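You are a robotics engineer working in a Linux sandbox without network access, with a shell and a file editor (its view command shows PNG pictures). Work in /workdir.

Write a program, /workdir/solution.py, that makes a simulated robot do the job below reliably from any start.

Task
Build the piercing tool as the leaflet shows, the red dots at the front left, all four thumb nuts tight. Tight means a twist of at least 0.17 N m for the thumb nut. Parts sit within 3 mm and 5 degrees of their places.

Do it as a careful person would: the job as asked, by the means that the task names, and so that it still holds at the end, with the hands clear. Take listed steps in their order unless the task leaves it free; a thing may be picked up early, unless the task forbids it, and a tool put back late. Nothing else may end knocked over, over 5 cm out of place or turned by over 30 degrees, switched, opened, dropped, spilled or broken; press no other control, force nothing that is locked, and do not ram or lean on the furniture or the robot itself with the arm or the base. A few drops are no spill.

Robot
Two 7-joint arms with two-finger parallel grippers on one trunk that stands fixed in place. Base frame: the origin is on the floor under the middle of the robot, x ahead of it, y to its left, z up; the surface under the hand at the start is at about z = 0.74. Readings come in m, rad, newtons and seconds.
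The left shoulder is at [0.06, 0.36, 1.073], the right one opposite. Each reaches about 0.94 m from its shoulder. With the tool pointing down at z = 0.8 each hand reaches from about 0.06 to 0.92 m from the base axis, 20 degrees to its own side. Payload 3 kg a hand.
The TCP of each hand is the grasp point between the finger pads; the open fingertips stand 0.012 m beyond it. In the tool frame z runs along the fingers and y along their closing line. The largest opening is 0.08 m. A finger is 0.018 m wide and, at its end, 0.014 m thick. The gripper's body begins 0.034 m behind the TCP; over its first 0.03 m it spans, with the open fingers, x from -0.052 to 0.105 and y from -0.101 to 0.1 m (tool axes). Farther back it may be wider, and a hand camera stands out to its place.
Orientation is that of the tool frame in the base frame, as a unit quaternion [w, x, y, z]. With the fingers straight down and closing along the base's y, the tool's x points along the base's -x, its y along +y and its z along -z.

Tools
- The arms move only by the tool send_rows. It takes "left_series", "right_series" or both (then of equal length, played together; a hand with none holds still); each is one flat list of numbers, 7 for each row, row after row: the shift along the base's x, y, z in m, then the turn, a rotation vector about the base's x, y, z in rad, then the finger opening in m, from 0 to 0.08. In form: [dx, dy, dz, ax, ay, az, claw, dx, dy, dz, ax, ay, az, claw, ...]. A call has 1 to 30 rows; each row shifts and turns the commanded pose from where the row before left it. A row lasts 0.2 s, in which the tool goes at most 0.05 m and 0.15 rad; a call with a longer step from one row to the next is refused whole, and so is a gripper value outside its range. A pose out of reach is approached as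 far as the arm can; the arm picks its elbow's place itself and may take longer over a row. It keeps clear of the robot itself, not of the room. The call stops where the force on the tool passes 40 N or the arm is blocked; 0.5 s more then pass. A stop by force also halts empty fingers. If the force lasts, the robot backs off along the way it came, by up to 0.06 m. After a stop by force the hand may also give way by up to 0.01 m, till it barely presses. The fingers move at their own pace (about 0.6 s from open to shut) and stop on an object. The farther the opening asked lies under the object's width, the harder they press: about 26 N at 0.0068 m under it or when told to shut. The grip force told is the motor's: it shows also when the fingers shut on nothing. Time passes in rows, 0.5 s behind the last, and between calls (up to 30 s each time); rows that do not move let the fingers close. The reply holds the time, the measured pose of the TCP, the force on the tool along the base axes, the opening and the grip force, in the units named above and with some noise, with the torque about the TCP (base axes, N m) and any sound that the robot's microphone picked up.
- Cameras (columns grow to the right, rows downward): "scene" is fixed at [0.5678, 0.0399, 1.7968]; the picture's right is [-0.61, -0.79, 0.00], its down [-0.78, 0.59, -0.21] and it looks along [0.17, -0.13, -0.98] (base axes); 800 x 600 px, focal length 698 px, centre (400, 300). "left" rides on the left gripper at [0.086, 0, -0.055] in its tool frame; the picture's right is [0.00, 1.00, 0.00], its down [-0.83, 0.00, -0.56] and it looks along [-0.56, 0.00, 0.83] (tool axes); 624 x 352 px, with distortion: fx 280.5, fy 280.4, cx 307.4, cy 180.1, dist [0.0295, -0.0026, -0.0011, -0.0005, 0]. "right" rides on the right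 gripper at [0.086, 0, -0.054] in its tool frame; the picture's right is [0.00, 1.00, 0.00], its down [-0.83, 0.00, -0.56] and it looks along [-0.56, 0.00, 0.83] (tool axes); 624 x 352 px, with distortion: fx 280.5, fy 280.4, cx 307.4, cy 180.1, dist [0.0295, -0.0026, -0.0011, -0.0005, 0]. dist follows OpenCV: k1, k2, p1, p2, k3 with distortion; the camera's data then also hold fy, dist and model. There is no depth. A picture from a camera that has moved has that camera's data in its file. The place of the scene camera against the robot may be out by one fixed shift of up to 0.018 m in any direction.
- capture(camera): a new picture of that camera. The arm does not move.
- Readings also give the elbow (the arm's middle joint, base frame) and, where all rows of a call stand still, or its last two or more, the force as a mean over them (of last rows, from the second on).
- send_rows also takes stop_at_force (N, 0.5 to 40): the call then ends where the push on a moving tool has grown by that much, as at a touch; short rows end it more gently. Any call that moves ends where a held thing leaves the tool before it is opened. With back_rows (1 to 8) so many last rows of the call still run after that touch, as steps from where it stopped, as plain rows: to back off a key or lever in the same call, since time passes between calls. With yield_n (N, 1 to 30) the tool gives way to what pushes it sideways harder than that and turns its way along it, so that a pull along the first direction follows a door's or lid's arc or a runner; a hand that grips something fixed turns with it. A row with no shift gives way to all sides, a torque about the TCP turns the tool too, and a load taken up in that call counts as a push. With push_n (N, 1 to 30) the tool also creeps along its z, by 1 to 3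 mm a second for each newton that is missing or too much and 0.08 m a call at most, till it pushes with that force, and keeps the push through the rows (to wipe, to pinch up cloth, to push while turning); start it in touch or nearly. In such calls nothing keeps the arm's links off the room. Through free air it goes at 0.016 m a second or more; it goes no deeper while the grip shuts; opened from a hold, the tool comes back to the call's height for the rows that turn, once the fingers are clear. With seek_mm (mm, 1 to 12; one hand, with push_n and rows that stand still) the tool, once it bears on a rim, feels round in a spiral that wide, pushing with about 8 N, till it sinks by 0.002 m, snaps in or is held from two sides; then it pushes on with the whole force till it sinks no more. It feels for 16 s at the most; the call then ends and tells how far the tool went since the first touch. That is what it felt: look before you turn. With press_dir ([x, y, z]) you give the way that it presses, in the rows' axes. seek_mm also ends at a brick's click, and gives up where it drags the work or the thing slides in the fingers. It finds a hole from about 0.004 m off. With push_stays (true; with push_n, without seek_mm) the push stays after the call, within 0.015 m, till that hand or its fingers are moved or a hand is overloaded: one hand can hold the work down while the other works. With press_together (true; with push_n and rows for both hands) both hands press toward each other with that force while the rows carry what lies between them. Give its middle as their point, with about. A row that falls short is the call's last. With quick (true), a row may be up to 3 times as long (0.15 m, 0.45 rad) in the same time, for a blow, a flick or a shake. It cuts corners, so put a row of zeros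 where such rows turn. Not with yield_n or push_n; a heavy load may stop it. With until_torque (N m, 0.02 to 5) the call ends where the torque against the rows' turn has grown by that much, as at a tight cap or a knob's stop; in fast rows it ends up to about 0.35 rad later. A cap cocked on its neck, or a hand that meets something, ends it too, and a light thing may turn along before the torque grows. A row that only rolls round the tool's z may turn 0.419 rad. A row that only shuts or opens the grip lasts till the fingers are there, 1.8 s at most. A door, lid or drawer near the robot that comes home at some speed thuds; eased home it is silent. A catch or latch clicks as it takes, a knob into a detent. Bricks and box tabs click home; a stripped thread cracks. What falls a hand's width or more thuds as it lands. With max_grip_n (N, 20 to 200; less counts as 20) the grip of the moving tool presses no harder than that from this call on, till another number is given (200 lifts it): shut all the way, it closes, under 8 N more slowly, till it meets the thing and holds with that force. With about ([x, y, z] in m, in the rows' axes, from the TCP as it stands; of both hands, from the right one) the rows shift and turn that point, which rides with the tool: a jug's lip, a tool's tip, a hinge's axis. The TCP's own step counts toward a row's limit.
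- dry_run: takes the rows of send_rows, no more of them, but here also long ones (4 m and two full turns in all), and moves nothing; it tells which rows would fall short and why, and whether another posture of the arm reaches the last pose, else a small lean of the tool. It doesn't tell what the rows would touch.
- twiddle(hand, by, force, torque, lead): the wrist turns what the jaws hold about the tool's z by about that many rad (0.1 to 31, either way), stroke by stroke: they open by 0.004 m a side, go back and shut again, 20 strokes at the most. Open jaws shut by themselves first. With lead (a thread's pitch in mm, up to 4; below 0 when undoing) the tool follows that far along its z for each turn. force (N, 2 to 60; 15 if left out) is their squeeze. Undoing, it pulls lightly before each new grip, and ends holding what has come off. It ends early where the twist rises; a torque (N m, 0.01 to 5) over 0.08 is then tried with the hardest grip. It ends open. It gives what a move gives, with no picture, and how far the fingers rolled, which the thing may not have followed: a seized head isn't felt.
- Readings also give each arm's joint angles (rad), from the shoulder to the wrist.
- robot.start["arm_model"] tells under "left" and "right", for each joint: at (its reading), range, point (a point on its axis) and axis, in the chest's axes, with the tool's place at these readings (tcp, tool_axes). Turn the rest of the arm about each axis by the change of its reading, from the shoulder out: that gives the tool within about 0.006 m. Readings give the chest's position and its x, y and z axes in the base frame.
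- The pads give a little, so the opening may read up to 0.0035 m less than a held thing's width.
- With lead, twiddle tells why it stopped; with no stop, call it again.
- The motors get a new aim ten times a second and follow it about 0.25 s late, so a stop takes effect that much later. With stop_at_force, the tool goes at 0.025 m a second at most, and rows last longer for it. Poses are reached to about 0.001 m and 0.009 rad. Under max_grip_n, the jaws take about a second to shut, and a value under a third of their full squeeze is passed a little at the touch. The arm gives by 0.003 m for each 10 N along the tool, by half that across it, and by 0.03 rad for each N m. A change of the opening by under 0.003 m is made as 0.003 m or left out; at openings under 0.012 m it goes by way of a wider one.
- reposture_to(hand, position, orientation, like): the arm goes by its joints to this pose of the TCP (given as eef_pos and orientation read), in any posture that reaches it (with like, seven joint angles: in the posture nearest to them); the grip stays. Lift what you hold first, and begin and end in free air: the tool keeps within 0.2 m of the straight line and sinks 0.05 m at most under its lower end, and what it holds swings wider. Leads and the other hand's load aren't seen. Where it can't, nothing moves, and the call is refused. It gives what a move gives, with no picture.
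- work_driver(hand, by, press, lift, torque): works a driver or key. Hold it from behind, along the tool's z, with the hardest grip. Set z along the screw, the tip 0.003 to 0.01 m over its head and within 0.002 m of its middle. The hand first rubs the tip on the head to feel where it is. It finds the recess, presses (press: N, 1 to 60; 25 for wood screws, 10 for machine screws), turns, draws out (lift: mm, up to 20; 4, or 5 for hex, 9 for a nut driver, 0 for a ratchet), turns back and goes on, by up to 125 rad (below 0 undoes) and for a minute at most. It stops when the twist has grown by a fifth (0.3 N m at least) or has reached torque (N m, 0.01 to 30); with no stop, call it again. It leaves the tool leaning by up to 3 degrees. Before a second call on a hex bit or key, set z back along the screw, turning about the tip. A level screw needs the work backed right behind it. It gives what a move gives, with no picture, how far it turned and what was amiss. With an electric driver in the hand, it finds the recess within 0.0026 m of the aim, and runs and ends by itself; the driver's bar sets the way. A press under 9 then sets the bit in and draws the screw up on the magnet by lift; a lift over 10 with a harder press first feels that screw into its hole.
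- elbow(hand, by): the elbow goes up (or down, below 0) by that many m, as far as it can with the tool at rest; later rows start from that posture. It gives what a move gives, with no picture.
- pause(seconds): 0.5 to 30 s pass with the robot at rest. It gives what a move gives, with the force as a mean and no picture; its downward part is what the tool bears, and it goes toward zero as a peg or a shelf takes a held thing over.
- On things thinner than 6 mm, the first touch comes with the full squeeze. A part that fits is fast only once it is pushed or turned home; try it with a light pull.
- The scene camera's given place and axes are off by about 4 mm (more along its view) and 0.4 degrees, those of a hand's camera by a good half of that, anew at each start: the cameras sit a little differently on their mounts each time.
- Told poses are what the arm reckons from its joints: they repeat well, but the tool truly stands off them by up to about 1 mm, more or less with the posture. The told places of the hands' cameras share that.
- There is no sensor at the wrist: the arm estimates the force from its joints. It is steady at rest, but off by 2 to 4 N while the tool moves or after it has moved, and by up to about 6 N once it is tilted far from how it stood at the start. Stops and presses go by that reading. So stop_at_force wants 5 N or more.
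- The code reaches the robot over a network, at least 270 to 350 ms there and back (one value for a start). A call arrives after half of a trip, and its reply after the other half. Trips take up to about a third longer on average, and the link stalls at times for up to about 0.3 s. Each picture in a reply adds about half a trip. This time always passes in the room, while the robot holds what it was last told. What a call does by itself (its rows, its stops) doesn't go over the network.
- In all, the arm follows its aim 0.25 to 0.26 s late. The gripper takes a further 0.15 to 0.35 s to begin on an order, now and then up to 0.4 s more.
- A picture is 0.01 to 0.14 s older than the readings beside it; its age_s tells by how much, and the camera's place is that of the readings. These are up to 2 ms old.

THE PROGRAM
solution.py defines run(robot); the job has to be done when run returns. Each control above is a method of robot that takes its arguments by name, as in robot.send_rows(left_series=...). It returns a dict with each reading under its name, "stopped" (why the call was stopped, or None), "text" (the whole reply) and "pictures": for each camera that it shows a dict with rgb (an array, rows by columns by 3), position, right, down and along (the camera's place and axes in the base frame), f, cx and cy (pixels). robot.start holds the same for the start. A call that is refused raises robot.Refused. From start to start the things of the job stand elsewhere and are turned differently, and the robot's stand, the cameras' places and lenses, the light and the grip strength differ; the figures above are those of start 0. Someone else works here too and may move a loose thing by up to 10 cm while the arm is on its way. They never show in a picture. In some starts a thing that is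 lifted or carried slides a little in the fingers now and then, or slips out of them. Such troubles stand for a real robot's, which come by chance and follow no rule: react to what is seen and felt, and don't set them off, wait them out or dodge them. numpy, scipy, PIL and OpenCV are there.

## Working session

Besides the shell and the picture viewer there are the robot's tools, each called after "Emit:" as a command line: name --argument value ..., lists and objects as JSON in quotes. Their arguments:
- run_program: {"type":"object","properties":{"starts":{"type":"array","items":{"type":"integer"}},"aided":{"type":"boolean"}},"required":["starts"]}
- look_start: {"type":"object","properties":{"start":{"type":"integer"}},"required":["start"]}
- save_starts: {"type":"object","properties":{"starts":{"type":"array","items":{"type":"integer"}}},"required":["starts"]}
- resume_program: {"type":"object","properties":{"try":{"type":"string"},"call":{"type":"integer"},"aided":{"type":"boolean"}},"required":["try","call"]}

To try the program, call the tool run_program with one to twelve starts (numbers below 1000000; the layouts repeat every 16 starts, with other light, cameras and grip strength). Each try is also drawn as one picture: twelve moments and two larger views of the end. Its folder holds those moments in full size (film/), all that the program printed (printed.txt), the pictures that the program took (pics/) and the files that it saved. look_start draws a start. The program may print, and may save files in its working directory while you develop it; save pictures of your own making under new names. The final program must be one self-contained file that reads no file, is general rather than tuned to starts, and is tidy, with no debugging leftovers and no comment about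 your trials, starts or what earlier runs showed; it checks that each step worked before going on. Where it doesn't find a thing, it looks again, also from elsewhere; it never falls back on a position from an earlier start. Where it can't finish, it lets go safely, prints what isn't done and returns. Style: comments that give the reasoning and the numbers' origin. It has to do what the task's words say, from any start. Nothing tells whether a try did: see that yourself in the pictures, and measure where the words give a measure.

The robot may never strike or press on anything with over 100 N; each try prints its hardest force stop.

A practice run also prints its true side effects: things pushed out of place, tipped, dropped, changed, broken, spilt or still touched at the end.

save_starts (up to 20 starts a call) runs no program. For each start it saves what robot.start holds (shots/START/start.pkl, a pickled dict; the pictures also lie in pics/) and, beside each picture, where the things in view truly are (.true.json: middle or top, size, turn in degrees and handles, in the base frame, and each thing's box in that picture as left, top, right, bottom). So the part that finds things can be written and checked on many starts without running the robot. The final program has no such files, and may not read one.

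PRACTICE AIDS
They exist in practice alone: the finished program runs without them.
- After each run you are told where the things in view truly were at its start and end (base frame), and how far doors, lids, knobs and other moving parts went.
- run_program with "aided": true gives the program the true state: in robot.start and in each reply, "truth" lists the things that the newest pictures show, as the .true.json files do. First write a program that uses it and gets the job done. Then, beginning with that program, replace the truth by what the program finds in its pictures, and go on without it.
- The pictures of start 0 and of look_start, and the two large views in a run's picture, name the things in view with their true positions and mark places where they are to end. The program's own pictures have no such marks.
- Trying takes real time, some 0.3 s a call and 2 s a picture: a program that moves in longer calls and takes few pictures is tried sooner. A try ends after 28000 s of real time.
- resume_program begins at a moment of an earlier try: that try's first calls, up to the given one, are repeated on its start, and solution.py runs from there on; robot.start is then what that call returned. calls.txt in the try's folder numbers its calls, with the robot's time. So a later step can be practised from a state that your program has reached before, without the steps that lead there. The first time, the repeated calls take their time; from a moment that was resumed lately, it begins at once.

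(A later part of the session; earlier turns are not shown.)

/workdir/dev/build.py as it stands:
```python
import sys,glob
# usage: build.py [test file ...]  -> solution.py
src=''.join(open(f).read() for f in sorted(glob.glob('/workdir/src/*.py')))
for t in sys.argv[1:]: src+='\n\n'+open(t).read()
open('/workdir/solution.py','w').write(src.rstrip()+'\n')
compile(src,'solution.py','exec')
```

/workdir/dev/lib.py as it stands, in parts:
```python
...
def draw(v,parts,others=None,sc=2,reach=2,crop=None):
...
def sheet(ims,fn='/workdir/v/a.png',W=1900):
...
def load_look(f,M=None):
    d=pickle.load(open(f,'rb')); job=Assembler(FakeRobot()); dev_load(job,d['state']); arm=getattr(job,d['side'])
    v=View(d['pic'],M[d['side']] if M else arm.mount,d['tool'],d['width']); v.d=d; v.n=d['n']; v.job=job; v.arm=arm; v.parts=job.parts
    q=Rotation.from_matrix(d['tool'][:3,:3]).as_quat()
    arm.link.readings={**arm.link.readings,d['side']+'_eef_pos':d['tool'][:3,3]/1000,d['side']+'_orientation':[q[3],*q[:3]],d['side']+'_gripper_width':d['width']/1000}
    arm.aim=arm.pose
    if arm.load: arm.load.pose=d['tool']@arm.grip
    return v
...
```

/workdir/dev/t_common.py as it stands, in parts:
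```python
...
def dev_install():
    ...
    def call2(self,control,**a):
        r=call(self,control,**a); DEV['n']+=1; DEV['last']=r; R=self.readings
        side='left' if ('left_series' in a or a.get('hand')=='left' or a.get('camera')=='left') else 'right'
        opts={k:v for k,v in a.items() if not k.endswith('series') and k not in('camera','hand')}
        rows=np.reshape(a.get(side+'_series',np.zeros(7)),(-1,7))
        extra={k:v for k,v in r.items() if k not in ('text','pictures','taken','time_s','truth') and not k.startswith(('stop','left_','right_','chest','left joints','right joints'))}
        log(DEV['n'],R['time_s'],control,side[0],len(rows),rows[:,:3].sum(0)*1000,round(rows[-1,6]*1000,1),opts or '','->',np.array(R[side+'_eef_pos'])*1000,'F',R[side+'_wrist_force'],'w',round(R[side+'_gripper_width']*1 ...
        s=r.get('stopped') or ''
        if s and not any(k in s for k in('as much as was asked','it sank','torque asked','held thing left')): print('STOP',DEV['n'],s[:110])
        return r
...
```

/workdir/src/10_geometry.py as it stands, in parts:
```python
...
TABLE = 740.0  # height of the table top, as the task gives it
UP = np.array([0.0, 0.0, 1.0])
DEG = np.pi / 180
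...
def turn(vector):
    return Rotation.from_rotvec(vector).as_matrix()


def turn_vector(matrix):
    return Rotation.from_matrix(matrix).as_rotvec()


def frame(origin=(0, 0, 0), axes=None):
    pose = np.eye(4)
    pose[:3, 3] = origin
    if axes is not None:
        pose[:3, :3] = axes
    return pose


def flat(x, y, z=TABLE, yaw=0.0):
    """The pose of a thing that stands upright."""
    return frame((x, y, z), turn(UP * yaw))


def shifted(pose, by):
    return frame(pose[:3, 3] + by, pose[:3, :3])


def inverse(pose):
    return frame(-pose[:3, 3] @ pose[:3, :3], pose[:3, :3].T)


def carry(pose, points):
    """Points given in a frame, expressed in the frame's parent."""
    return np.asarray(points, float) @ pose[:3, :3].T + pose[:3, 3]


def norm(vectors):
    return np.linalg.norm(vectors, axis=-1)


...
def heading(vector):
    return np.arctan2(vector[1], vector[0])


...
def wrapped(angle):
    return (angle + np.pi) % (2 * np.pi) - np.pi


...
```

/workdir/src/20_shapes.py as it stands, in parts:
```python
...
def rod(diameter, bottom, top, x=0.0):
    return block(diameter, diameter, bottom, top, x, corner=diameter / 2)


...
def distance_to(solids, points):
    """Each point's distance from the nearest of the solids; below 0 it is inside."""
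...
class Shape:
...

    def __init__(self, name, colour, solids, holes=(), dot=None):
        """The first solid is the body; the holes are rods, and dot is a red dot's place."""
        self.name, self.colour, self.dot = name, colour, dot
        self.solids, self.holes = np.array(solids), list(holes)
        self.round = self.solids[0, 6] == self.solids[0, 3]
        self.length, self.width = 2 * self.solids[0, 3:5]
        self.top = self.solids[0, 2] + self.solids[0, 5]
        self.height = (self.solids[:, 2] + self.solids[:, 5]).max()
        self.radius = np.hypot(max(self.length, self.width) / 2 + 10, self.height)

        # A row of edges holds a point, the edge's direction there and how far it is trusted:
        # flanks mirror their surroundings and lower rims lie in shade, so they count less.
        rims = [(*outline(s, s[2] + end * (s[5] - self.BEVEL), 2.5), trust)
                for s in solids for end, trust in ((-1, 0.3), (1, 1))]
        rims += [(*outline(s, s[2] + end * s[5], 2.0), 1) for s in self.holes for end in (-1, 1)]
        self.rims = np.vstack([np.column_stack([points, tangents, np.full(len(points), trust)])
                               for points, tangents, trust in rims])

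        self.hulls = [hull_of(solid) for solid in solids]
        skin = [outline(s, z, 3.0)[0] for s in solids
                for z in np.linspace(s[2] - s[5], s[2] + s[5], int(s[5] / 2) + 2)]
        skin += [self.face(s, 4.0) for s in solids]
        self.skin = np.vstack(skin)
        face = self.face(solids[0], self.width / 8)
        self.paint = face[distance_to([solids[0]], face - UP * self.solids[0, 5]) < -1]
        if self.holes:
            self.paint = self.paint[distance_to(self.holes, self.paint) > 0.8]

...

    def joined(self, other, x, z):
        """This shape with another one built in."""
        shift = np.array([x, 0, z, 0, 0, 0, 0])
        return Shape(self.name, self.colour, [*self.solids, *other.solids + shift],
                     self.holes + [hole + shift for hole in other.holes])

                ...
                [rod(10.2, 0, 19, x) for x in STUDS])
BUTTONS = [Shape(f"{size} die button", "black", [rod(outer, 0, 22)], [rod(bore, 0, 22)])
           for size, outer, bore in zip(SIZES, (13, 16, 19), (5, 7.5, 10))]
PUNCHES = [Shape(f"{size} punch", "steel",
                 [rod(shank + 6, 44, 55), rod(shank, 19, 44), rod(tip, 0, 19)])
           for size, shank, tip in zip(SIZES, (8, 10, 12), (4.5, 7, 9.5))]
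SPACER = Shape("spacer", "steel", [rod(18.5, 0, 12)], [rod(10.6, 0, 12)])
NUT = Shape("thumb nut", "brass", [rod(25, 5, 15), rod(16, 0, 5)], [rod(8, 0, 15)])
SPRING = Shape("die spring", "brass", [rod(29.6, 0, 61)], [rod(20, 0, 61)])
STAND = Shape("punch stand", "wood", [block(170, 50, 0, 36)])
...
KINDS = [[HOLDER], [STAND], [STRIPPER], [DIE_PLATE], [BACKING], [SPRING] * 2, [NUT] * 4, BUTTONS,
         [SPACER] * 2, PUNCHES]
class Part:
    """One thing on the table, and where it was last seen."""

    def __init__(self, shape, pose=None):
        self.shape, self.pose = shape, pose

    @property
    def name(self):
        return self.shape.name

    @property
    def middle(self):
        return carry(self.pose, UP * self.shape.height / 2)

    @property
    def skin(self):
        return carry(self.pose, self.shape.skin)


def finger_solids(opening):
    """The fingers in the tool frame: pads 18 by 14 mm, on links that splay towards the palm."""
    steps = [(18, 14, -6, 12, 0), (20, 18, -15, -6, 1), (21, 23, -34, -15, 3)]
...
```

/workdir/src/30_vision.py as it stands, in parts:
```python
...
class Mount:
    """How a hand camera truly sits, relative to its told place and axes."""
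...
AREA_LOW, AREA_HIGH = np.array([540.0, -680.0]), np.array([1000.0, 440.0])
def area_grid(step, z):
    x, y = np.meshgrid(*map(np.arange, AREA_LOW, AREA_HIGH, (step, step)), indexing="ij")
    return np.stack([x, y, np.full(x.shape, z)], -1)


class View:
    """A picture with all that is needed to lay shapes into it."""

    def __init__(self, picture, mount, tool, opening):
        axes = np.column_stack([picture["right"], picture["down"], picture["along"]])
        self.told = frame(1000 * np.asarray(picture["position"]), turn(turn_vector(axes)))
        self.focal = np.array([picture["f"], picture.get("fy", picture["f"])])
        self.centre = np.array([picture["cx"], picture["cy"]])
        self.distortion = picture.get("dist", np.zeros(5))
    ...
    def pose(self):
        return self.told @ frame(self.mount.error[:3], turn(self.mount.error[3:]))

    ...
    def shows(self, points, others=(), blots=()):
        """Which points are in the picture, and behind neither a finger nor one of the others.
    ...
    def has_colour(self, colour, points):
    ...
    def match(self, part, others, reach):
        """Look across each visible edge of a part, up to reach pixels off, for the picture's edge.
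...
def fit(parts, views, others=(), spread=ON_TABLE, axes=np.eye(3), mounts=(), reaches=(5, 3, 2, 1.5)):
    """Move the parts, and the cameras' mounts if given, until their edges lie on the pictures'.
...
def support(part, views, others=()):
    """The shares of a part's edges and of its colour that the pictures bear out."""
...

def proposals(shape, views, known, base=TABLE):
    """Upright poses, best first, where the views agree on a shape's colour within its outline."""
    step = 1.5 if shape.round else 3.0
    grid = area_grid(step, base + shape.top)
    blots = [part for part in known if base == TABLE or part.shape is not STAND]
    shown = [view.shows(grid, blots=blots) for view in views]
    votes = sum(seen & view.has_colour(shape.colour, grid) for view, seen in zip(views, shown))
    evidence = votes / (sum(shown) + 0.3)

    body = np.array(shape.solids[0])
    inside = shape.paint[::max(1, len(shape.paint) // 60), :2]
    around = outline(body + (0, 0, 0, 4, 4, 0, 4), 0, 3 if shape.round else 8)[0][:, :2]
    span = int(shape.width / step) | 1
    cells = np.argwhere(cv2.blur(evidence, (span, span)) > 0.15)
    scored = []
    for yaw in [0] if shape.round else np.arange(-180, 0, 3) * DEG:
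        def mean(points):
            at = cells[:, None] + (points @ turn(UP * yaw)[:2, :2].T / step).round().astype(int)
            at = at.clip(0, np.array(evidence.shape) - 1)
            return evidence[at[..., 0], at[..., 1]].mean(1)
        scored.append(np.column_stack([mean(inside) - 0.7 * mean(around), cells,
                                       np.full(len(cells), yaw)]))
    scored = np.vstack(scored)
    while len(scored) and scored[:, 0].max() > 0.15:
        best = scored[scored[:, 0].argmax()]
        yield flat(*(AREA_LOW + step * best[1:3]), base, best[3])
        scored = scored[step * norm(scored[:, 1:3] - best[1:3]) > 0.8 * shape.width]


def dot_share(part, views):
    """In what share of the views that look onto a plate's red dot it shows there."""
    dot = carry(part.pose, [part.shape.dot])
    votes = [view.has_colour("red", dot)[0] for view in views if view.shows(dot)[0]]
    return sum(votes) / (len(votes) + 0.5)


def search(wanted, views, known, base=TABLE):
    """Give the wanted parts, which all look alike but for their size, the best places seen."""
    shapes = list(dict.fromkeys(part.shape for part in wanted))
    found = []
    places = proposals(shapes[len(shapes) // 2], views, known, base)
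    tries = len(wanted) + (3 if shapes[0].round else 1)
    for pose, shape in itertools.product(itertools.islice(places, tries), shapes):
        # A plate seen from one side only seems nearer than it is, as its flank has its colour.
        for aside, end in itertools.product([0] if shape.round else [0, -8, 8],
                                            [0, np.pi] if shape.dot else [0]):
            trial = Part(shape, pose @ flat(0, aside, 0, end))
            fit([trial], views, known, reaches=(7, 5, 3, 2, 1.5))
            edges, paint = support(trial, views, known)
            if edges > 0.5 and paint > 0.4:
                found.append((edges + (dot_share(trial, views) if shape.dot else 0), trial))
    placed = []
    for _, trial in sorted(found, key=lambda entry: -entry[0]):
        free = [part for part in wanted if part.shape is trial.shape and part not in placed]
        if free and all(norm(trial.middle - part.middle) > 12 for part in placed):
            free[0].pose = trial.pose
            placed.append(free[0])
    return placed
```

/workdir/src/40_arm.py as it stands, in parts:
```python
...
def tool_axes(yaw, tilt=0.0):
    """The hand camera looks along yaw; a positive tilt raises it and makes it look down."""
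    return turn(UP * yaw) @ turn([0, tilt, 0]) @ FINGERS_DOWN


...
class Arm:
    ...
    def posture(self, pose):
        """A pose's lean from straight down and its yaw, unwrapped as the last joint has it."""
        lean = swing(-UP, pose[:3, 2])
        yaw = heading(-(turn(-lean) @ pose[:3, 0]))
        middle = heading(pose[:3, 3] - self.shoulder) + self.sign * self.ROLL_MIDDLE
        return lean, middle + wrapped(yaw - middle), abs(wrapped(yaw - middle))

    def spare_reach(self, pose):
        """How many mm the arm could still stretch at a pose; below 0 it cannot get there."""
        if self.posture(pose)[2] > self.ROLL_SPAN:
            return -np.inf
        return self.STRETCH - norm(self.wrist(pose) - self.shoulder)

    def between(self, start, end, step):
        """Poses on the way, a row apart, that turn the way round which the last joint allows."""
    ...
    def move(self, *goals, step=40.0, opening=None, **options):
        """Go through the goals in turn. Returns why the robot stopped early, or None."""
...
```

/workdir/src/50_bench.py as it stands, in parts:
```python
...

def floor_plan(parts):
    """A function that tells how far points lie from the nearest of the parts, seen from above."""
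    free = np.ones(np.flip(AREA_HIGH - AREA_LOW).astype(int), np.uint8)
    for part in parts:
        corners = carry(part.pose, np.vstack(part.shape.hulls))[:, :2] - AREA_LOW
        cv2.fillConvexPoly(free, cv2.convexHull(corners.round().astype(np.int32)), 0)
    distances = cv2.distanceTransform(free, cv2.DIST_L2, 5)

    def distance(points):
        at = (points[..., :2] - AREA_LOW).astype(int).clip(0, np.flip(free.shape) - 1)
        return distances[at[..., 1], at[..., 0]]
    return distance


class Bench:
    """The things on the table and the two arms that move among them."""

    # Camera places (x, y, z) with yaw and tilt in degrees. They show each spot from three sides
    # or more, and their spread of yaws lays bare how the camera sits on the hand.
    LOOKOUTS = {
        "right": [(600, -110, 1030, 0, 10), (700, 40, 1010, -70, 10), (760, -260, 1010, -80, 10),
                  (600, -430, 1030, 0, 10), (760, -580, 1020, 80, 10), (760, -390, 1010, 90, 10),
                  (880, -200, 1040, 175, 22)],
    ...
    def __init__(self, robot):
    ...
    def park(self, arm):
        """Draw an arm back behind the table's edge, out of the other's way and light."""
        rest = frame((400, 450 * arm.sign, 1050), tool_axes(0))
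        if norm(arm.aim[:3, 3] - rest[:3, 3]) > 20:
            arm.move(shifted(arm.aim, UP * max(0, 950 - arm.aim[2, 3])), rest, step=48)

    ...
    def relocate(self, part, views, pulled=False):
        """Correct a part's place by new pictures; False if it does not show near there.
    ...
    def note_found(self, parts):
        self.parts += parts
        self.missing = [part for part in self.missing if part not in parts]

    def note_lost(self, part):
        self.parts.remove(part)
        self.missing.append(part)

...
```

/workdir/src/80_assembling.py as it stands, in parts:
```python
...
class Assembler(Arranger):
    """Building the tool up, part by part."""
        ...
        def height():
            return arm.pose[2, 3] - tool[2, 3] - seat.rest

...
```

View /workdir/v/a.png

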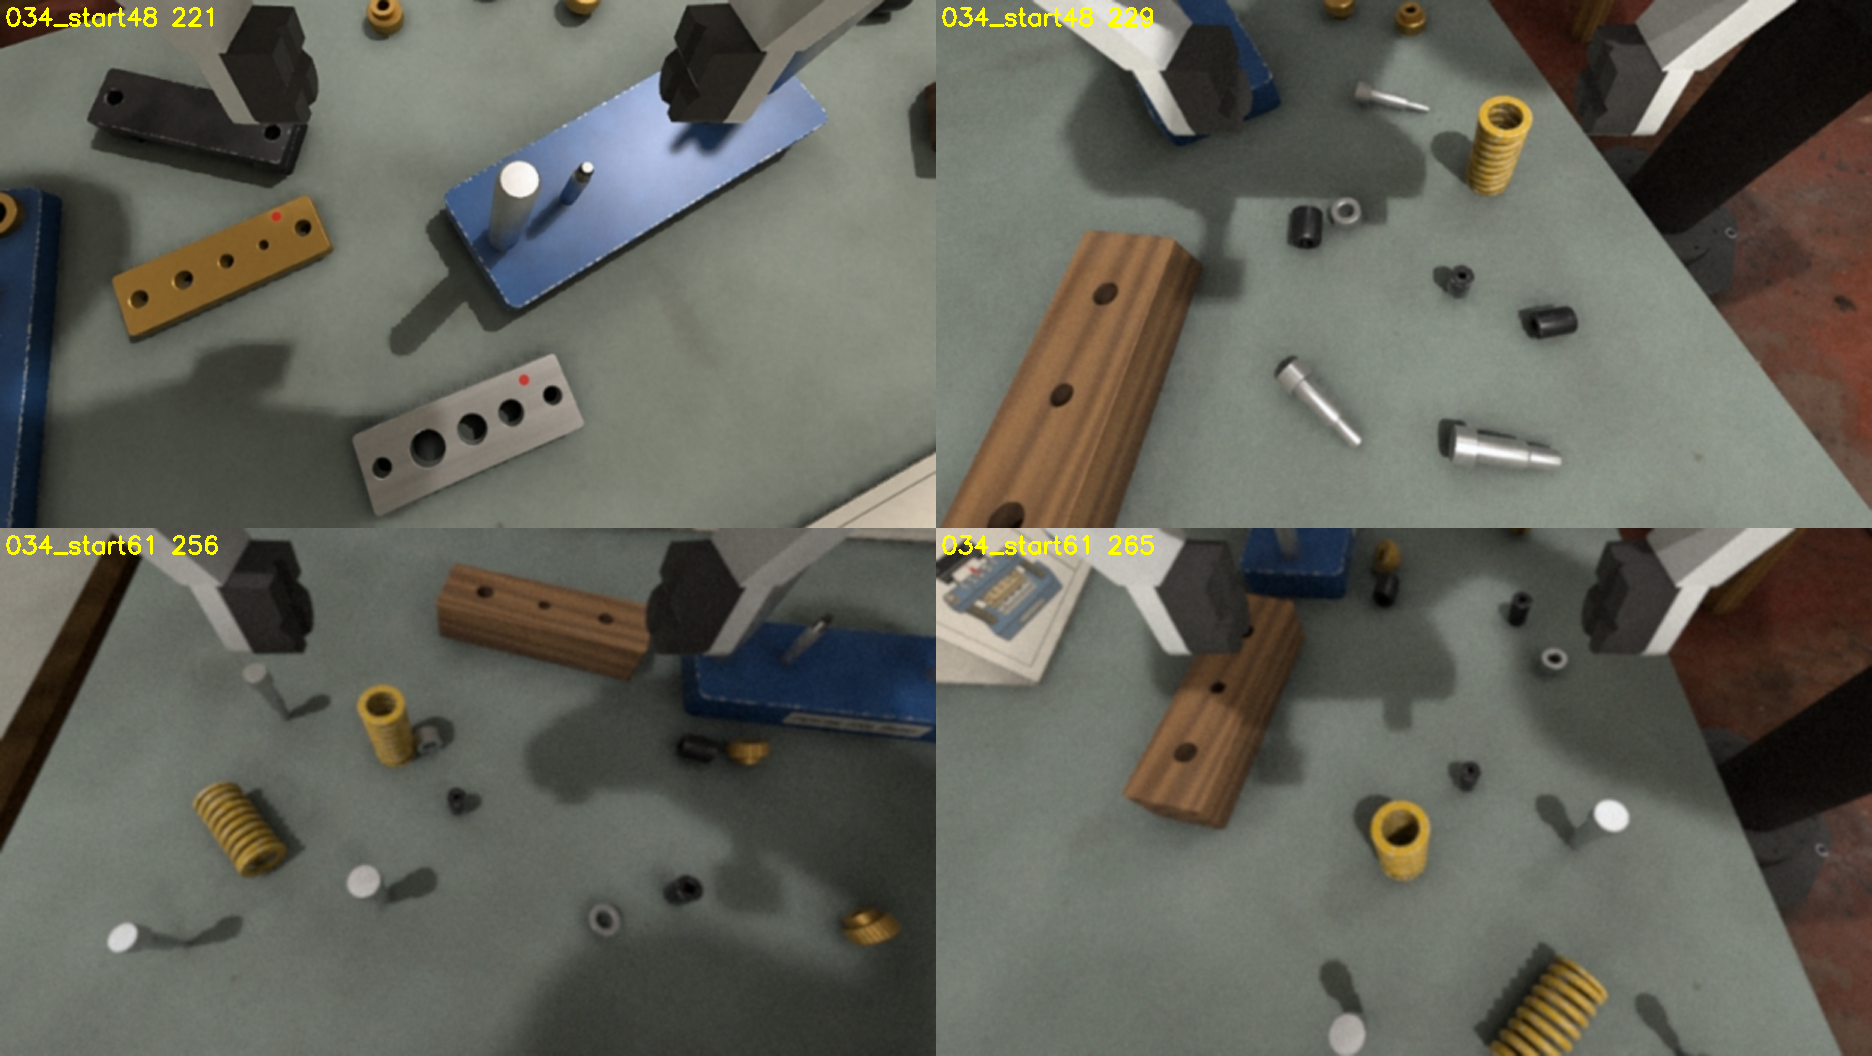

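```bash
cd /workdir && cat > dev/t_dry.py <<'EOF'
def run(robot):
    job=Assembler(robot); arm=job.left; rng=np.random.default_rng(0)
    job.park(job.right)
    arm.move(frame((680,150,900),tool_axes(0)))
    f=open('dry.txt','w'); shown=set()
    for k in range(260):
        p=np.array([rng.uniform(590,860),rng.uniform(-60,330),765]); yaw=rng.uniform(-np.pi,np.pi); t=rng.choice([-35,45,55])*DEG
        goal=frame(p,tool_axes(yaw,t)); sp=arm.spare_reach(goal)
        if sp<-10: continue
        top=shifted(goal,UP*80)
        path=[arm.aim]+arm.between(arm.aim,top,60)[::-1][::3][::-1]+[goal]
        rows=[[*(b[:3,3]-a[:3,3])/1000,*turn_vector(b[:3,:3]@a[:3,:3].T),0.04] for a,b in zip(path,path[1:])]
        t0=time.time(); r=robot.dry_run(left_series=np.ravel(rows).tolist())
        key=tuple(sorted(r))
        if key not in shown or k<3: shown.add(key); print({a:b for a,b in r.items() if a!='pictures'},time.time()-t0)
        lean,y,roll=arm.posture(goal)
        out=heading(p-arm.shoulder)
        print(p.round(),round(yaw/DEG),round(t/DEG),'point',round(wrapped(heading(goal[:3,2])-out)/DEG),'roll',round(wrapped(y-out-arm.sign*arm.ROLL_MIDDLE)/DEG),'spare',round(min(sp,arm.spare_reach(top))),len(rows),repr(r['text'][:300]),file=f)
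EOF
python3 dev/build.py dev/t_common.py dev/t_dry.py
```

```text
(no output)
```

Emit:
run_program --starts '[48]'

```text
start 48: the program ran to its end; ended at 47 s after 134 calls; force stops 0; side effects: none; picture: runs/035_start48/film.png
truly, at the start (base frame, m): bolster middle [0.793, -0.109, 0.796], turned -82.0 degrees; die plate middle [0.901, -0.27, 0.747], turned -92.0 degrees; small die button middle [0.678, 0.186, 0.751], turned -86.0 degrees; small punch middle [0.881, 0.172, 0.773], turned -118.0 degrees; medium die button middle [0.754, 0.067, 0.751], turned -124.0 degrees; medium punch middle [0.857, 0.128, 0.773], turned -118.0 degrees; large die button middle [0.782, 0.107, 0.751], turned -69.0 degrees; large punch middle [0.904, 0.216, 0.773], turned -118.0 degrees; spacer middle [0.608, -0.054, 0.746], turned -90.0 degrees; spacer middle [0.679, 0.127, 0.746], turned -55.0 degrees; stripper plate middle [0.75, -0.371, 0.745], turned -88.0 degrees; die spring middle [0.624, 0.12, 0.77], turned -118.0 degrees; die spring middle [0.719, 0.175, 0.77], turned -81.0 degrees; punch holder middle [0.767, -0.509, 0.761], turned -16.0 degrees; backing plate middle [0.654, -0.356, 0.75], turned -126.0 degrees; thumb nut middle [0.703, -0.031, 0.747], turned -60.0 degrees
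truly, at the end (base frame, m): bolster middle [0.793, -0.109, 0.796], turned -82.0 degrees; die plate middle [0.901, -0.27, 0.747], turned -92.0 degrees; small die button middle [0.678, 0.186, 0.751], turned -86.0 degrees; small punch middle [0.881, 0.172, 0.773], turned -118.0 degrees; medium die button middle [0.754, 0.067, 0.751], turned -124.0 degrees; medium punch middle [0.857, 0.128, 0.773], turned -118.0 degrees; large die button middle [0.782, 0.107, 0.751], turned -69.0 degrees; large punch middle [0.904, 0.216, 0.773], turned -118.0 degrees; spacer middle [0.608, -0.054, 0.746], turned -90.0 degrees; spacer middle [0.679, 0.127, 0.746], turned -55.0 degrees; stripper plate middle [0.75, -0.371, 0.745], turned -88.0 degrees; die spring middle [0.624, 0.12, 0.77], turned -118.0 degrees; die spring middle [0.719, 0.175, 0.77], turned -81.0 degrees; punch holder middle [0.767, -0.509, 0.761], turned -16.0 degrees; backing plate middle [0.654, -0.356, 0.75], turned -126.0 degrees; thumb nut middle [0.703, -0.031, 0.747], turned -60.0 degrees
{'stopped': None, 'text': 'every row is in reach', 'every row is in reach': ''} 0.17047619819641113
{'stopped': None, 'text': 'left hand would fall short: row 4 (row 4: the arm is stretched; short by 0.02 m and 0.0 rad; no clear posture reaches the last pose from here; it does with the tool turned by [-0.297, -0.297, -0.297] rad about the base axes)', 'left hand would fall short': 'row 4 (row 4: the arm is stretched; short by 0.02 m and 0.0 rad; no clear posture reaches the last pose from here; it does with the tool turned by [-0.297, -0.297, -0.297] rad about the base axes)'} 0.37619543075561523
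```

```bash
cd /workdir && python3 - <<'EOF'
import re
L=[l for l in open('runs/035_start48/dry.txt')]
ok=0
for l in L:
    m=re.match(r'(\[.*?\]) (\S+) (\S+) point (\S+) roll (\S+) spare (\S+) (\d+) (.*)',l)
    p,yaw,t,pt,roll,sp,n,txt=m.groups()
    good='every row' in txt
    if good and int(sp)>5: ok+=1; continue
    if not good and int(sp)<0: continue
    print(p,'t',t,'point',pt,'roll',roll,'spare',sp,n,txt[28:200])
print(ok,len(L))
EOF
```

```text
[775. 194. 765.] t 55 point -99 roll 126 spare 4 5 
[699.  17. 765.] t -35 point -119 roll -74 spare 3 8 
[747.  56. 765.] t 55 point -94 roll 131 spare 2 5 
[772.  64. 765.] t -35 point 98 roll 143 spare -2 5 
[853. -18. 765.] t -35 point 8 roll 53 spare 5 3 
[666. 225. 765.] t 55 point -143 roll 82 spare 5 4 
[719. 154. 765.] t 45 point 123 roll -12 spare 5 5 
123 132
```

```bash
cd /workdir && grep -B3 "SETBACK.*goal" runs/034_start61/trace.txt | cut -c1-220; grep -n "out of reach" runs/034_start61/calls.txt | cut -c1-300 | head; sed -n '138,139p' runs/034_start61/calls.txt | cut -c1-600
```

```text
135 274.8 send_rows l 3 [ 0.  0. 15.] 0.0  -> [754.9 110.3 769.2] F [0.0, 1.8, -1.4] w 17.5 44.0  
136 276.2 send_rows l 3 [ 0.    0.   56.01] 0.0  -> [755.4 110.1 825.6] F [0.6, 0.5, -1.4] w 17.5 43.7  
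137 281.2 send_rows l 21 [-34.26  -9.68   0.  ] 0.0  -> [723.8 100.1 825.6] F [-0.8, -0.6, -0.4] w 17.5 44.1  {'left hand out of reach, approached as far as the arm can': 'row 21 (row 21: joint 5 at its end (1 is at the 
# SETBACK the left arm did not get to its goal (left hand out of reach, approached as far as the arm can)
--
190 385.7 send_rows r 5 [ 0.  0. 40.] 50.0  -> [709.  -40.2 858.4] F [0.0, -0.8, 2.6] w 49.7 0.1  
# take ['right', 'thumb nut', ''] real 266
191 388.8 send_rows r 20 [ -97.65 -150.71  -34.72] 80.0  -> [ 663.8 -109.7  842.2] F [0.5, 0.4, 1.2] w 79.8 0.0  {'right hand out of reach, approached as far as the arm can': 'row 10 (row 10: joint 3 at its end (1 is at 
# SETBACK the right arm did not get to its goal (right hand out of reach, approached as far as the arm can)
--
202 407.8 send_rows r 3 [ 0.  0. 15.] 0.0  -> [633.  -54.2 774.9] F [0.8, 1.4, -2.0] w 24.1 44.2  
203 409.0 send_rows r 2 [ 0.    0.   49.14] 0.0  -> [632.8 -54.7 824.2] F [1.4, 1.1, 0.2] w 24.1 44.1  
204 413.6 send_rows r 20 [-14.03 -25.13   0.  ] 0.0  -> [621.9 -73.2 825.5] F [-0.6, 0.0, 2.5] w 24.1 44.4  {'right hand out of reach, approached as far as the arm can': 'row 17 (row 17: joint 2, 7 at its end (1 is at th
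# SETBACK the right arm did not get to its goal (right hand out of reach, approached as far as the arm can)
138 282.7 s send_rows
139 285.1 s send_rows
```

```bash
cd /workdir && cp -r src src_bak1 && python3 - <<'EOF'
def sub(f,a,b):
    s=open('src/'+f).read(); assert s.count(a)==1,(f,a,s.count(a)); open('src/'+f,'w').write(s.replace(a,b))
sub('20_shapes.py','''    def __init__(self, name, colour, solids, holes=(), dot=None):
        """The first solid is the body; the holes are rods, and dot is a red dot's place."""
        self.name, self.colour, self.dot = name, colour, dot
''','''    def __init__(self, name, colour, solids, holes=(), dot=None, tilts=()):
        """The first solid is the body, and the holes are rods. Dot is a red dot's place; tilts
        are the angles from upright, in degrees, at which it can come to rest after a fall."""
        self.name, self.colour, self.dot = name, colour, dot
        self.tilts = np.array([0, *tilts]) * DEG
''')
sub('20_shapes.py','''    def joined(self, other, x, z):''','''    def resting(self, tilt, base=TABLE):
        """Its pose on a level base, with its axis tilted towards x and its middle over x = 0."""
        axes = turn((0, tilt, 0))
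        return frame((-axes[0, 2] * self.height / 2, 0, base - (self.skin @ axes[2]).min()), axes)

    def joined(self, other, x, z):''')
sub('20_shapes.py','''[rod(outer, 0, 22)], [rod(bore, 0, 22)])''','''[rod(outer, 0, 22)], [rod(bore, 0, 22)], tilts=[90])''')
sub('20_shapes.py','''rod(tip, 0, 19)])''','''rod(tip, 0, 19)], tilts=[84])''')
sub('20_shapes.py','''[rod(10.6, 0, 12)])''','''[rod(10.6, 0, 12)], tilts=[90])''')
sub('20_shapes.py','''[rod(8, 0, 15)])''','''[rod(8, 0, 15)],
            tilts=[50, 90, 180])''')
sub('20_shapes.py','''[rod(20, 0, 61)])''','''[rod(20, 0, 61)], tilts=[90])''')
sub('20_shapes.py','''    @property
    def skin(self):
        return carry(self.pose, self.shape.skin)
''','''    @property
    def skin(self):
        return carry(self.pose, self.shape.skin)

    @property
    def tilt(self):
        return np.arccos(self.pose[2, 2].clip(-1, 1))

    @property
    def tumbled(self):
        return self.shape.round and self.tilt > 20 * DEG

    def gap_to(self, points):
        return distance_to(self.shape.solids, carry(inverse(self.pose), points)).min()
''')
s=open('src/30_vision.py').read()
s=s[:s.index('def proposals(')]+'''def proposals(shape, rest, views, known, ground=None):
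    """Places, best first, where the views agree on a shape's colour in a level cut through it.

    Rest is its pose over the origin; ground is a known part that it may lie on.
    """
    step, upright = 1.5 if shape.round else 3.0, rest[2, 2] > 0.99
    level = carry(rest, UP * (shape.top - 0.6 if upright else shape.height / 2))[2]
    grid = area_grid(step, level)
    shown = [view.shows(grid, blots=[part for part in known if part is not ground])
             for view in views]
    votes = sum(seen & view.has_colour(shape.colour, grid) for view, seen in zip(views, shown))
    evidence = votes / (sum(shown) + 0.3)

    span = np.arange(-shape.radius, shape.radius, 1.0)
    cut = np.array(list(itertools.product(span, span, [level])))
    local = carry(inverse(rest), cut)
    depth = distance_to(shape.solids[:len(shape.solids) if shape.round else 1], local)
    bored = upright and shape.holes and distance_to(shape.holes, local) < 0.8
    inside, around = (cut[chosen][::max(1, chosen.sum() // 60) | 1, :2]
                      for chosen in ((depth < -0.5) & ~np.bool_(bored), abs(depth - 4) < 0.5))
    blur = int(shape.width / step) | 1
    cells = np.argwhere(cv2.blur(evidence, (blur, blur)) > 0.15)
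    if ground:
        cells = cells[floor_plan([ground])(AREA_LOW + step * cells) < 2]
    yaws = np.arange(-180, 0, 3) if not shape.round else [0] if upright else np.arange(0, 360, 10)
    scored = []
    for yaw in np.array(yaws) * DEG:
        def mean(points):
            at = cells[:, None] + (points @ turn(UP * yaw)[:2, :2].T / step).round().astype(int)
            at = at.clip(0, np.array(evidence.shape) - 1)
            return evidence[at[..., 0], at[..., 1]].mean(1)
        scored.append(np.column_stack([mean(inside) - 0.7 * mean(around), cells,
                                       np.full(len(cells), yaw)]))
    scored = np.vstack(scored)
    while len(scored) and scored[:, 0].max() > 0.15:
        best = scored[scored[:, 0].argmax()]
        yield flat(*(AREA_LOW + step * best[1:3]), 0, best[3])
        scored = scored[step * norm(scored[:, 1:3] - best[1:3]) > 0.8 * shape.width]


'''+s[s.index('def dot_share('):s.index('def search(')]+'''def sightings(wanted, views, known, tilt, base, ground):
    """(score, part) for whatever looks like one of the wanted parts at that tilt and height."""
    shapes = list(dict.fromkeys(part.shape for part in wanted))
    typical = shapes[len(shapes) // 2]
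    places = proposals(typical, typical.resting(tilt, base), views, known, ground)
    for place in itertools.islice(places, len(wanted) + (3 if typical.round else 1)):
        # A plate seen from one side only seems nearer than it is, as its flank has its colour.
        asides = [0] if typical.round else [0, -8, 8]
        spins = [0, 180] if typical.dot else [0] if abs(np.sin(tilt)) < 0.1 else range(0, 360, 60)
        for shape, aside, spin in itertools.product(shapes, asides, spins):
            trial = Part(shape, place @ flat(0, aside, 0, spin * DEG) @ shape.resting(tilt, base))
            fit([trial], views, known, reaches=(7, 5, 3, 2, 1.5))
            edges, paint = support(trial, views, known)
            if edges > 0.45 and paint > 0.3 and all(
                    part.gap_to(trial.skin) > -2.5 for part in known if part.shape is not STAND):
                yield edges + (dot_share(trial, views) if shape.dot else 0), trial


def search(wanted, views, known, rests):
    """Give the wanted parts, which all look alike but for their size, the best places seen.

    Each of the rests is a tilt, a height and the known part that offers this height, if any.
    """
    found = [sighting for rest in rests for sighting in sightings(wanted, views, known, *rest)]
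    placed = []
    for _, trial in sorted(found, key=lambda entry: -entry[0]):
        free = [part for part in wanted if part.shape is trial.shape and part not in placed]
        if free and all(part.gap_to(trial.skin) > -2.5 for part in placed):
            free[0].pose = trial.pose
            placed.append(free[0])
    return placed


'''
# floor_plan moves up to the pictures section
b=open('src/50_bench.py').read()
fp=b[b.index('def floor_plan('):b.index('class Bench:')]
open('src/50_bench.py','w').write(b.replace(fp,''))
s=s.replace('class View:',fp+'class View:')
open('src/30_vision.py','w').write(s)
EOF
cat > dev/d1.py <<'EOF'
exec(open('/workdir/dev/lib.py').read())
run=sys.argv[1]; M={'left':Mount(),'right':Mount()}
fs=sorted(glob.glob(f'/workdir/runs/{run}/look_*.pkl'))
lo=int([l for l in open(f'/workdir/runs/{run}/printed.txt') if 'looks from' in l][0].split()[-1])
V=[load_look(f) for f in fs if int(f[-8:-4])>lo]
V=V[:12] if len(sys.argv)<3 else V[12:]
job=V[0].job
for v in V: v.mount=getattr(job,v.d['side']).mount
T={}
for v in V:
    for t in v.d['truth']: T[(t['name'],tuple(t['centre']))]=t['tilt']
for p in list(job.parts):
    if not job.relocate(p,V): job.note_lost(p); print('lost',p.name)
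for kind in KINDS:
    wanted=[p for p in job.missing if p.shape in kind]
    if not wanted: continue
    t0=time.time()
    rests=[(t,TABLE,None) for t in kind[0].tilts]
    found=[s for r in rests for s in sightings(wanted,V,job.parts,*r)]
    got=search(wanted,V,job.parts,rests) if 0 else None
    placed=[]
    for sc,trial in sorted(found,key=lambda e:-e[0]):
        free=[p for p in wanted if p.shape is trial.shape and p not in placed]
        if free and all(p.gap_to(trial.skin)>-2.5 for p in placed):
            free[0].pose=trial.pose; placed.append(free[0])
            alt=[(round(s,2),t.name[:3],round(t.tilt/DEG)) for s,t in sorted(found,key=lambda e:-e[0]) if norm(t.middle-trial.middle)<12 and (t.shape is not trial.shape or t.pose[:3,2]@trial.pose[:3,2]<0.95 and (abs(t.pose[:3,2]@trial.pose[:3,2])<0.95 or kind[0] in (NUT,*PUNCHES)))][:1]
            tr=[(norm(1000*np.array(k[1])-trial.middle),v) for k,v in T.items() if k[0]==trial.name]
            print(' ',trial.name.ljust(18),trial.middle.round(),'tilt',round(trial.tilt/DEG),'score',round(sc,2),'paint',round(support(trial,V,job.parts)[1],2),'truth',np.round(min(tr),1) if tr else None,'next',alt)
    job.note_found(placed); print(kind[0].name,len(placed),'of',len(wanted),round(time.time()-t0),'s')
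sheet([draw(v,job.parts,sc=1.5) for v in [V[i] for i in (0,1,7,10)]])
EOF
(python3 dev/d1.py 034_start48 > v/o1.txt 2>&1 &  python3 dev/d1.py 034_start61 > v/o2.txt 2>&1; wait); cat v/o1.txt v/o2.txt
```

```text
lost thumb nut
  die spring         [742. 370. 755.] tilt 90 score 0.67 paint 0.78 truth [ 1.7 90. ] next []
die spring 1 of 1 4 s
  thumb nut          [ 621. -132.  747.] tilt 180 score 0.78 paint 0.89 truth [67.7  0. ] next [(np.float64(0.54), 'thu', 0)]
  thumb nut          [663. -79. 747.] tilt 0 score 0.78 paint 0.81 truth [0.8 0. ] next []
  thumb nut          [ 620. -215.  747.] tilt 180 score 0.73 paint 0.88 truth [142.3   0. ] next []
  thumb nut          [615. -42. 747.] tilt 180 score 0.68 paint 0.87 truth [60.5  0. ] next []
thumb nut 4 of 4 9 s
  medium die button  [638. 226. 748.] tilt 90 score 0.74 paint 0.32 truth [ 0.7 90. ] next [(np.float64(0.64), 'lar', 90)]
  large die button   [637. 224. 749.] tilt 90 score 0.64 paint 0.34 truth [157.4  90. ] next [(np.float64(0.74), 'med', 90)]
small die button 2 of 2 6 s
  spacer             [724. 113. 746.] tilt 0 score 0.83 paint 0.95 truth [0.3 0. ] next []
spacer 1 of 2 4 s
Traceback (most recent call last):
  File "/workdir/dev/d1.py", line 19, in <module>
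    found=[s for r in rests for s in sightings(wanted,V,job.parts,*r)]
                                     ~~~~~~~~~^^^^^^^^^^^^^^^^^^^^^^^
  File "<string>", line 564, in sightings
  File "<string>", line 531, in proposals
ValueError: operands could not be broadcast together with shapes (13456,) (0,) 
  die spring         [694. 329. 755.] tilt 90 score 0.61 paint 0.89 truth [ 2.5 90. ] next []
die spring 1 of 1 3 s
  thumb nut          [ 718. -203.  747.] tilt 0 score 0.86 paint 0.82 truth [176.4  51. ] next [(np.float64(0.45), 'thu', 180)]
  thumb nut          [755. -31. 751.] tilt 50 score 0.6 paint 0.41 truth [ 0.4 51. ] next []
  thumb nut          [634. -68. 752.] tilt 90 score 0.6 paint 0.63 truth [126.9  51. ] next []
thumb nut 3 of 3 7 s
  large die button   [536. 146. 749.] tilt 90 score 0.75 paint 0.33 truth [263.3  90. ] next []
  small die button   [713. 183. 751.] tilt 0 score 0.72 paint 0.97 truth [0.9 0. ] next []
small die button 2 of 2 7 s
  spacer             [634.  90. 746.] tilt 0 score 0.76 paint 0.98 truth [1. 0.] next []
  spacer             [766. 207. 749.] tilt 90 score 0.6 paint 0.54 truth [ 1.4 90. ] next []
spacer 2 of 2 4 s
Traceback (most recent call last):
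  File "/workdir/dev/d1.py", line 19, in <module>
    found=[s for r in rests for s in sightings(wanted,V,job.parts,*r)]
                                     ~~~~~~~~~^^^^^^^^^^^^^^^^^^^^^^^
  File "<string>", line 564, in sightings
  File "<string>", line 531, in proposals
ValueError: operands could not be broadcast together with shapes (13456,) (0,) 
```

```bash
cd /workdir && ls && wc -l src/*.py dev/*.py && cat src/00_head.py src/10_geometry.py
```

```text
dev
pics
runs
shots
solution.py
src
src_bak1
start0
v
     9 src/00_head.py
    78 src/10_geometry.py
   214 src/20_shapes.py
   290 src/30_vision.py
   156 src/40_arm.py
   159 src/50_bench.py
   135 src/60_handling.py
   249 src/70_arranging.py
   231 src/80_assembling.py
    40 dev/base.py
     6 dev/build.py
     8 dev/c1.py
    30 dev/d1.py
    12 dev/g1.py
    46 dev/g2.py
    18 dev/g3.py
    33 dev/g4.py
    27 dev/h1.py
    11 dev/lay.py
    40 dev/lib.py
     8 dev/looks.py
     5 dev/mkstate.py
    12 dev/s1.py
    22 dev/s2.py
    12 dev/s3.py
    10 dev/s4.py
     8 dev/s5.py
    10 dev/show.py
     5 dev/showsurvey.py
     8 dev/t_a.py
    16 dev/t_b.py
    72 dev/t_common.py
    34 dev/t_drop.py
    18 dev/t_dry.py
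     7 dev/t_ins.py
    59 dev/t_slip.py
     1 dev/t_state.py
    24 dev/t_survey.py
    10 dev/tr.py
    23 dev/tune.py
    94 dev/vis.py
  2250 total
"""Build the piercing tool from its parts, as the leaflet shows.

The hand cameras look the table over, and shape models laid into their pictures tell where each
thing is. The bolster is drawn to where both hands reach it. Then each part is gripped, held over
its seat, seen once more together with the tool, and lowered by touch. After any setback the hand
puts down what it holds, the table is looked over anew, and the step is tried again.

Lengths are in mm and angles in rad; poses are 4 by 4 matrices in the base frame.
"""
import itertools
from typing import NamedTuple

import cv2
import numpy as np
from scipy.spatial.transform import Rotation

TABLE = 740.0  # height of the table top, as the task gives it
UP = np.array([0.0, 0.0, 1.0])
DEG = np.pi / 180


class Setback(Exception):
    """A step did not work out; the text says what was seen or felt."""


# ---------------------------------------------------------------- geometry

def turn(vector):
    return Rotation.from_rotvec(vector).as_matrix()


def turn_vector(matrix):
    return Rotation.from_matrix(matrix).as_rotvec()


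def frame(origin=(0, 0, 0), axes=None):
    pose = np.eye(4)
    pose[:3, 3] = origin
    if axes is not None:
        pose[:3, :3] = axes
    return pose


def flat(x, y, z=TABLE, yaw=0.0):
    """The pose of a thing that stands upright."""
    return frame((x, y, z), turn(UP * yaw))


def shifted(pose, by):
    return frame(pose[:3, 3] + by, pose[:3, :3])


def inverse(pose):
    return frame(-pose[:3, 3] @ pose[:3, :3], pose[:3, :3].T)


def carry(pose, points):
    """Points given in a frame, expressed in the frame's parent."""
    return np.asarray(points, float) @ pose[:3, :3].T + pose[:3, 3]


def norm(vectors):
    return np.linalg.norm(vectors, axis=-1)


def unit(vectors):
    return vectors / (norm(vectors)[..., None] + 1e-12)


def heading(vector):
    return np.arctan2(vector[1], vector[0])


def along(angle):
    return np.array([np.cos(angle), np.sin(angle), 0.0])


def wrapped(angle):
    return (angle + np.pi) % (2 * np.pi) - np.pi


def swing(start, end):
    """The rotation vector of the shortest turn from one unit vector to another."""
    axis = np.cross(start, end)
    return unit(axis) * np.arctan2(norm(axis), start @ end)
```

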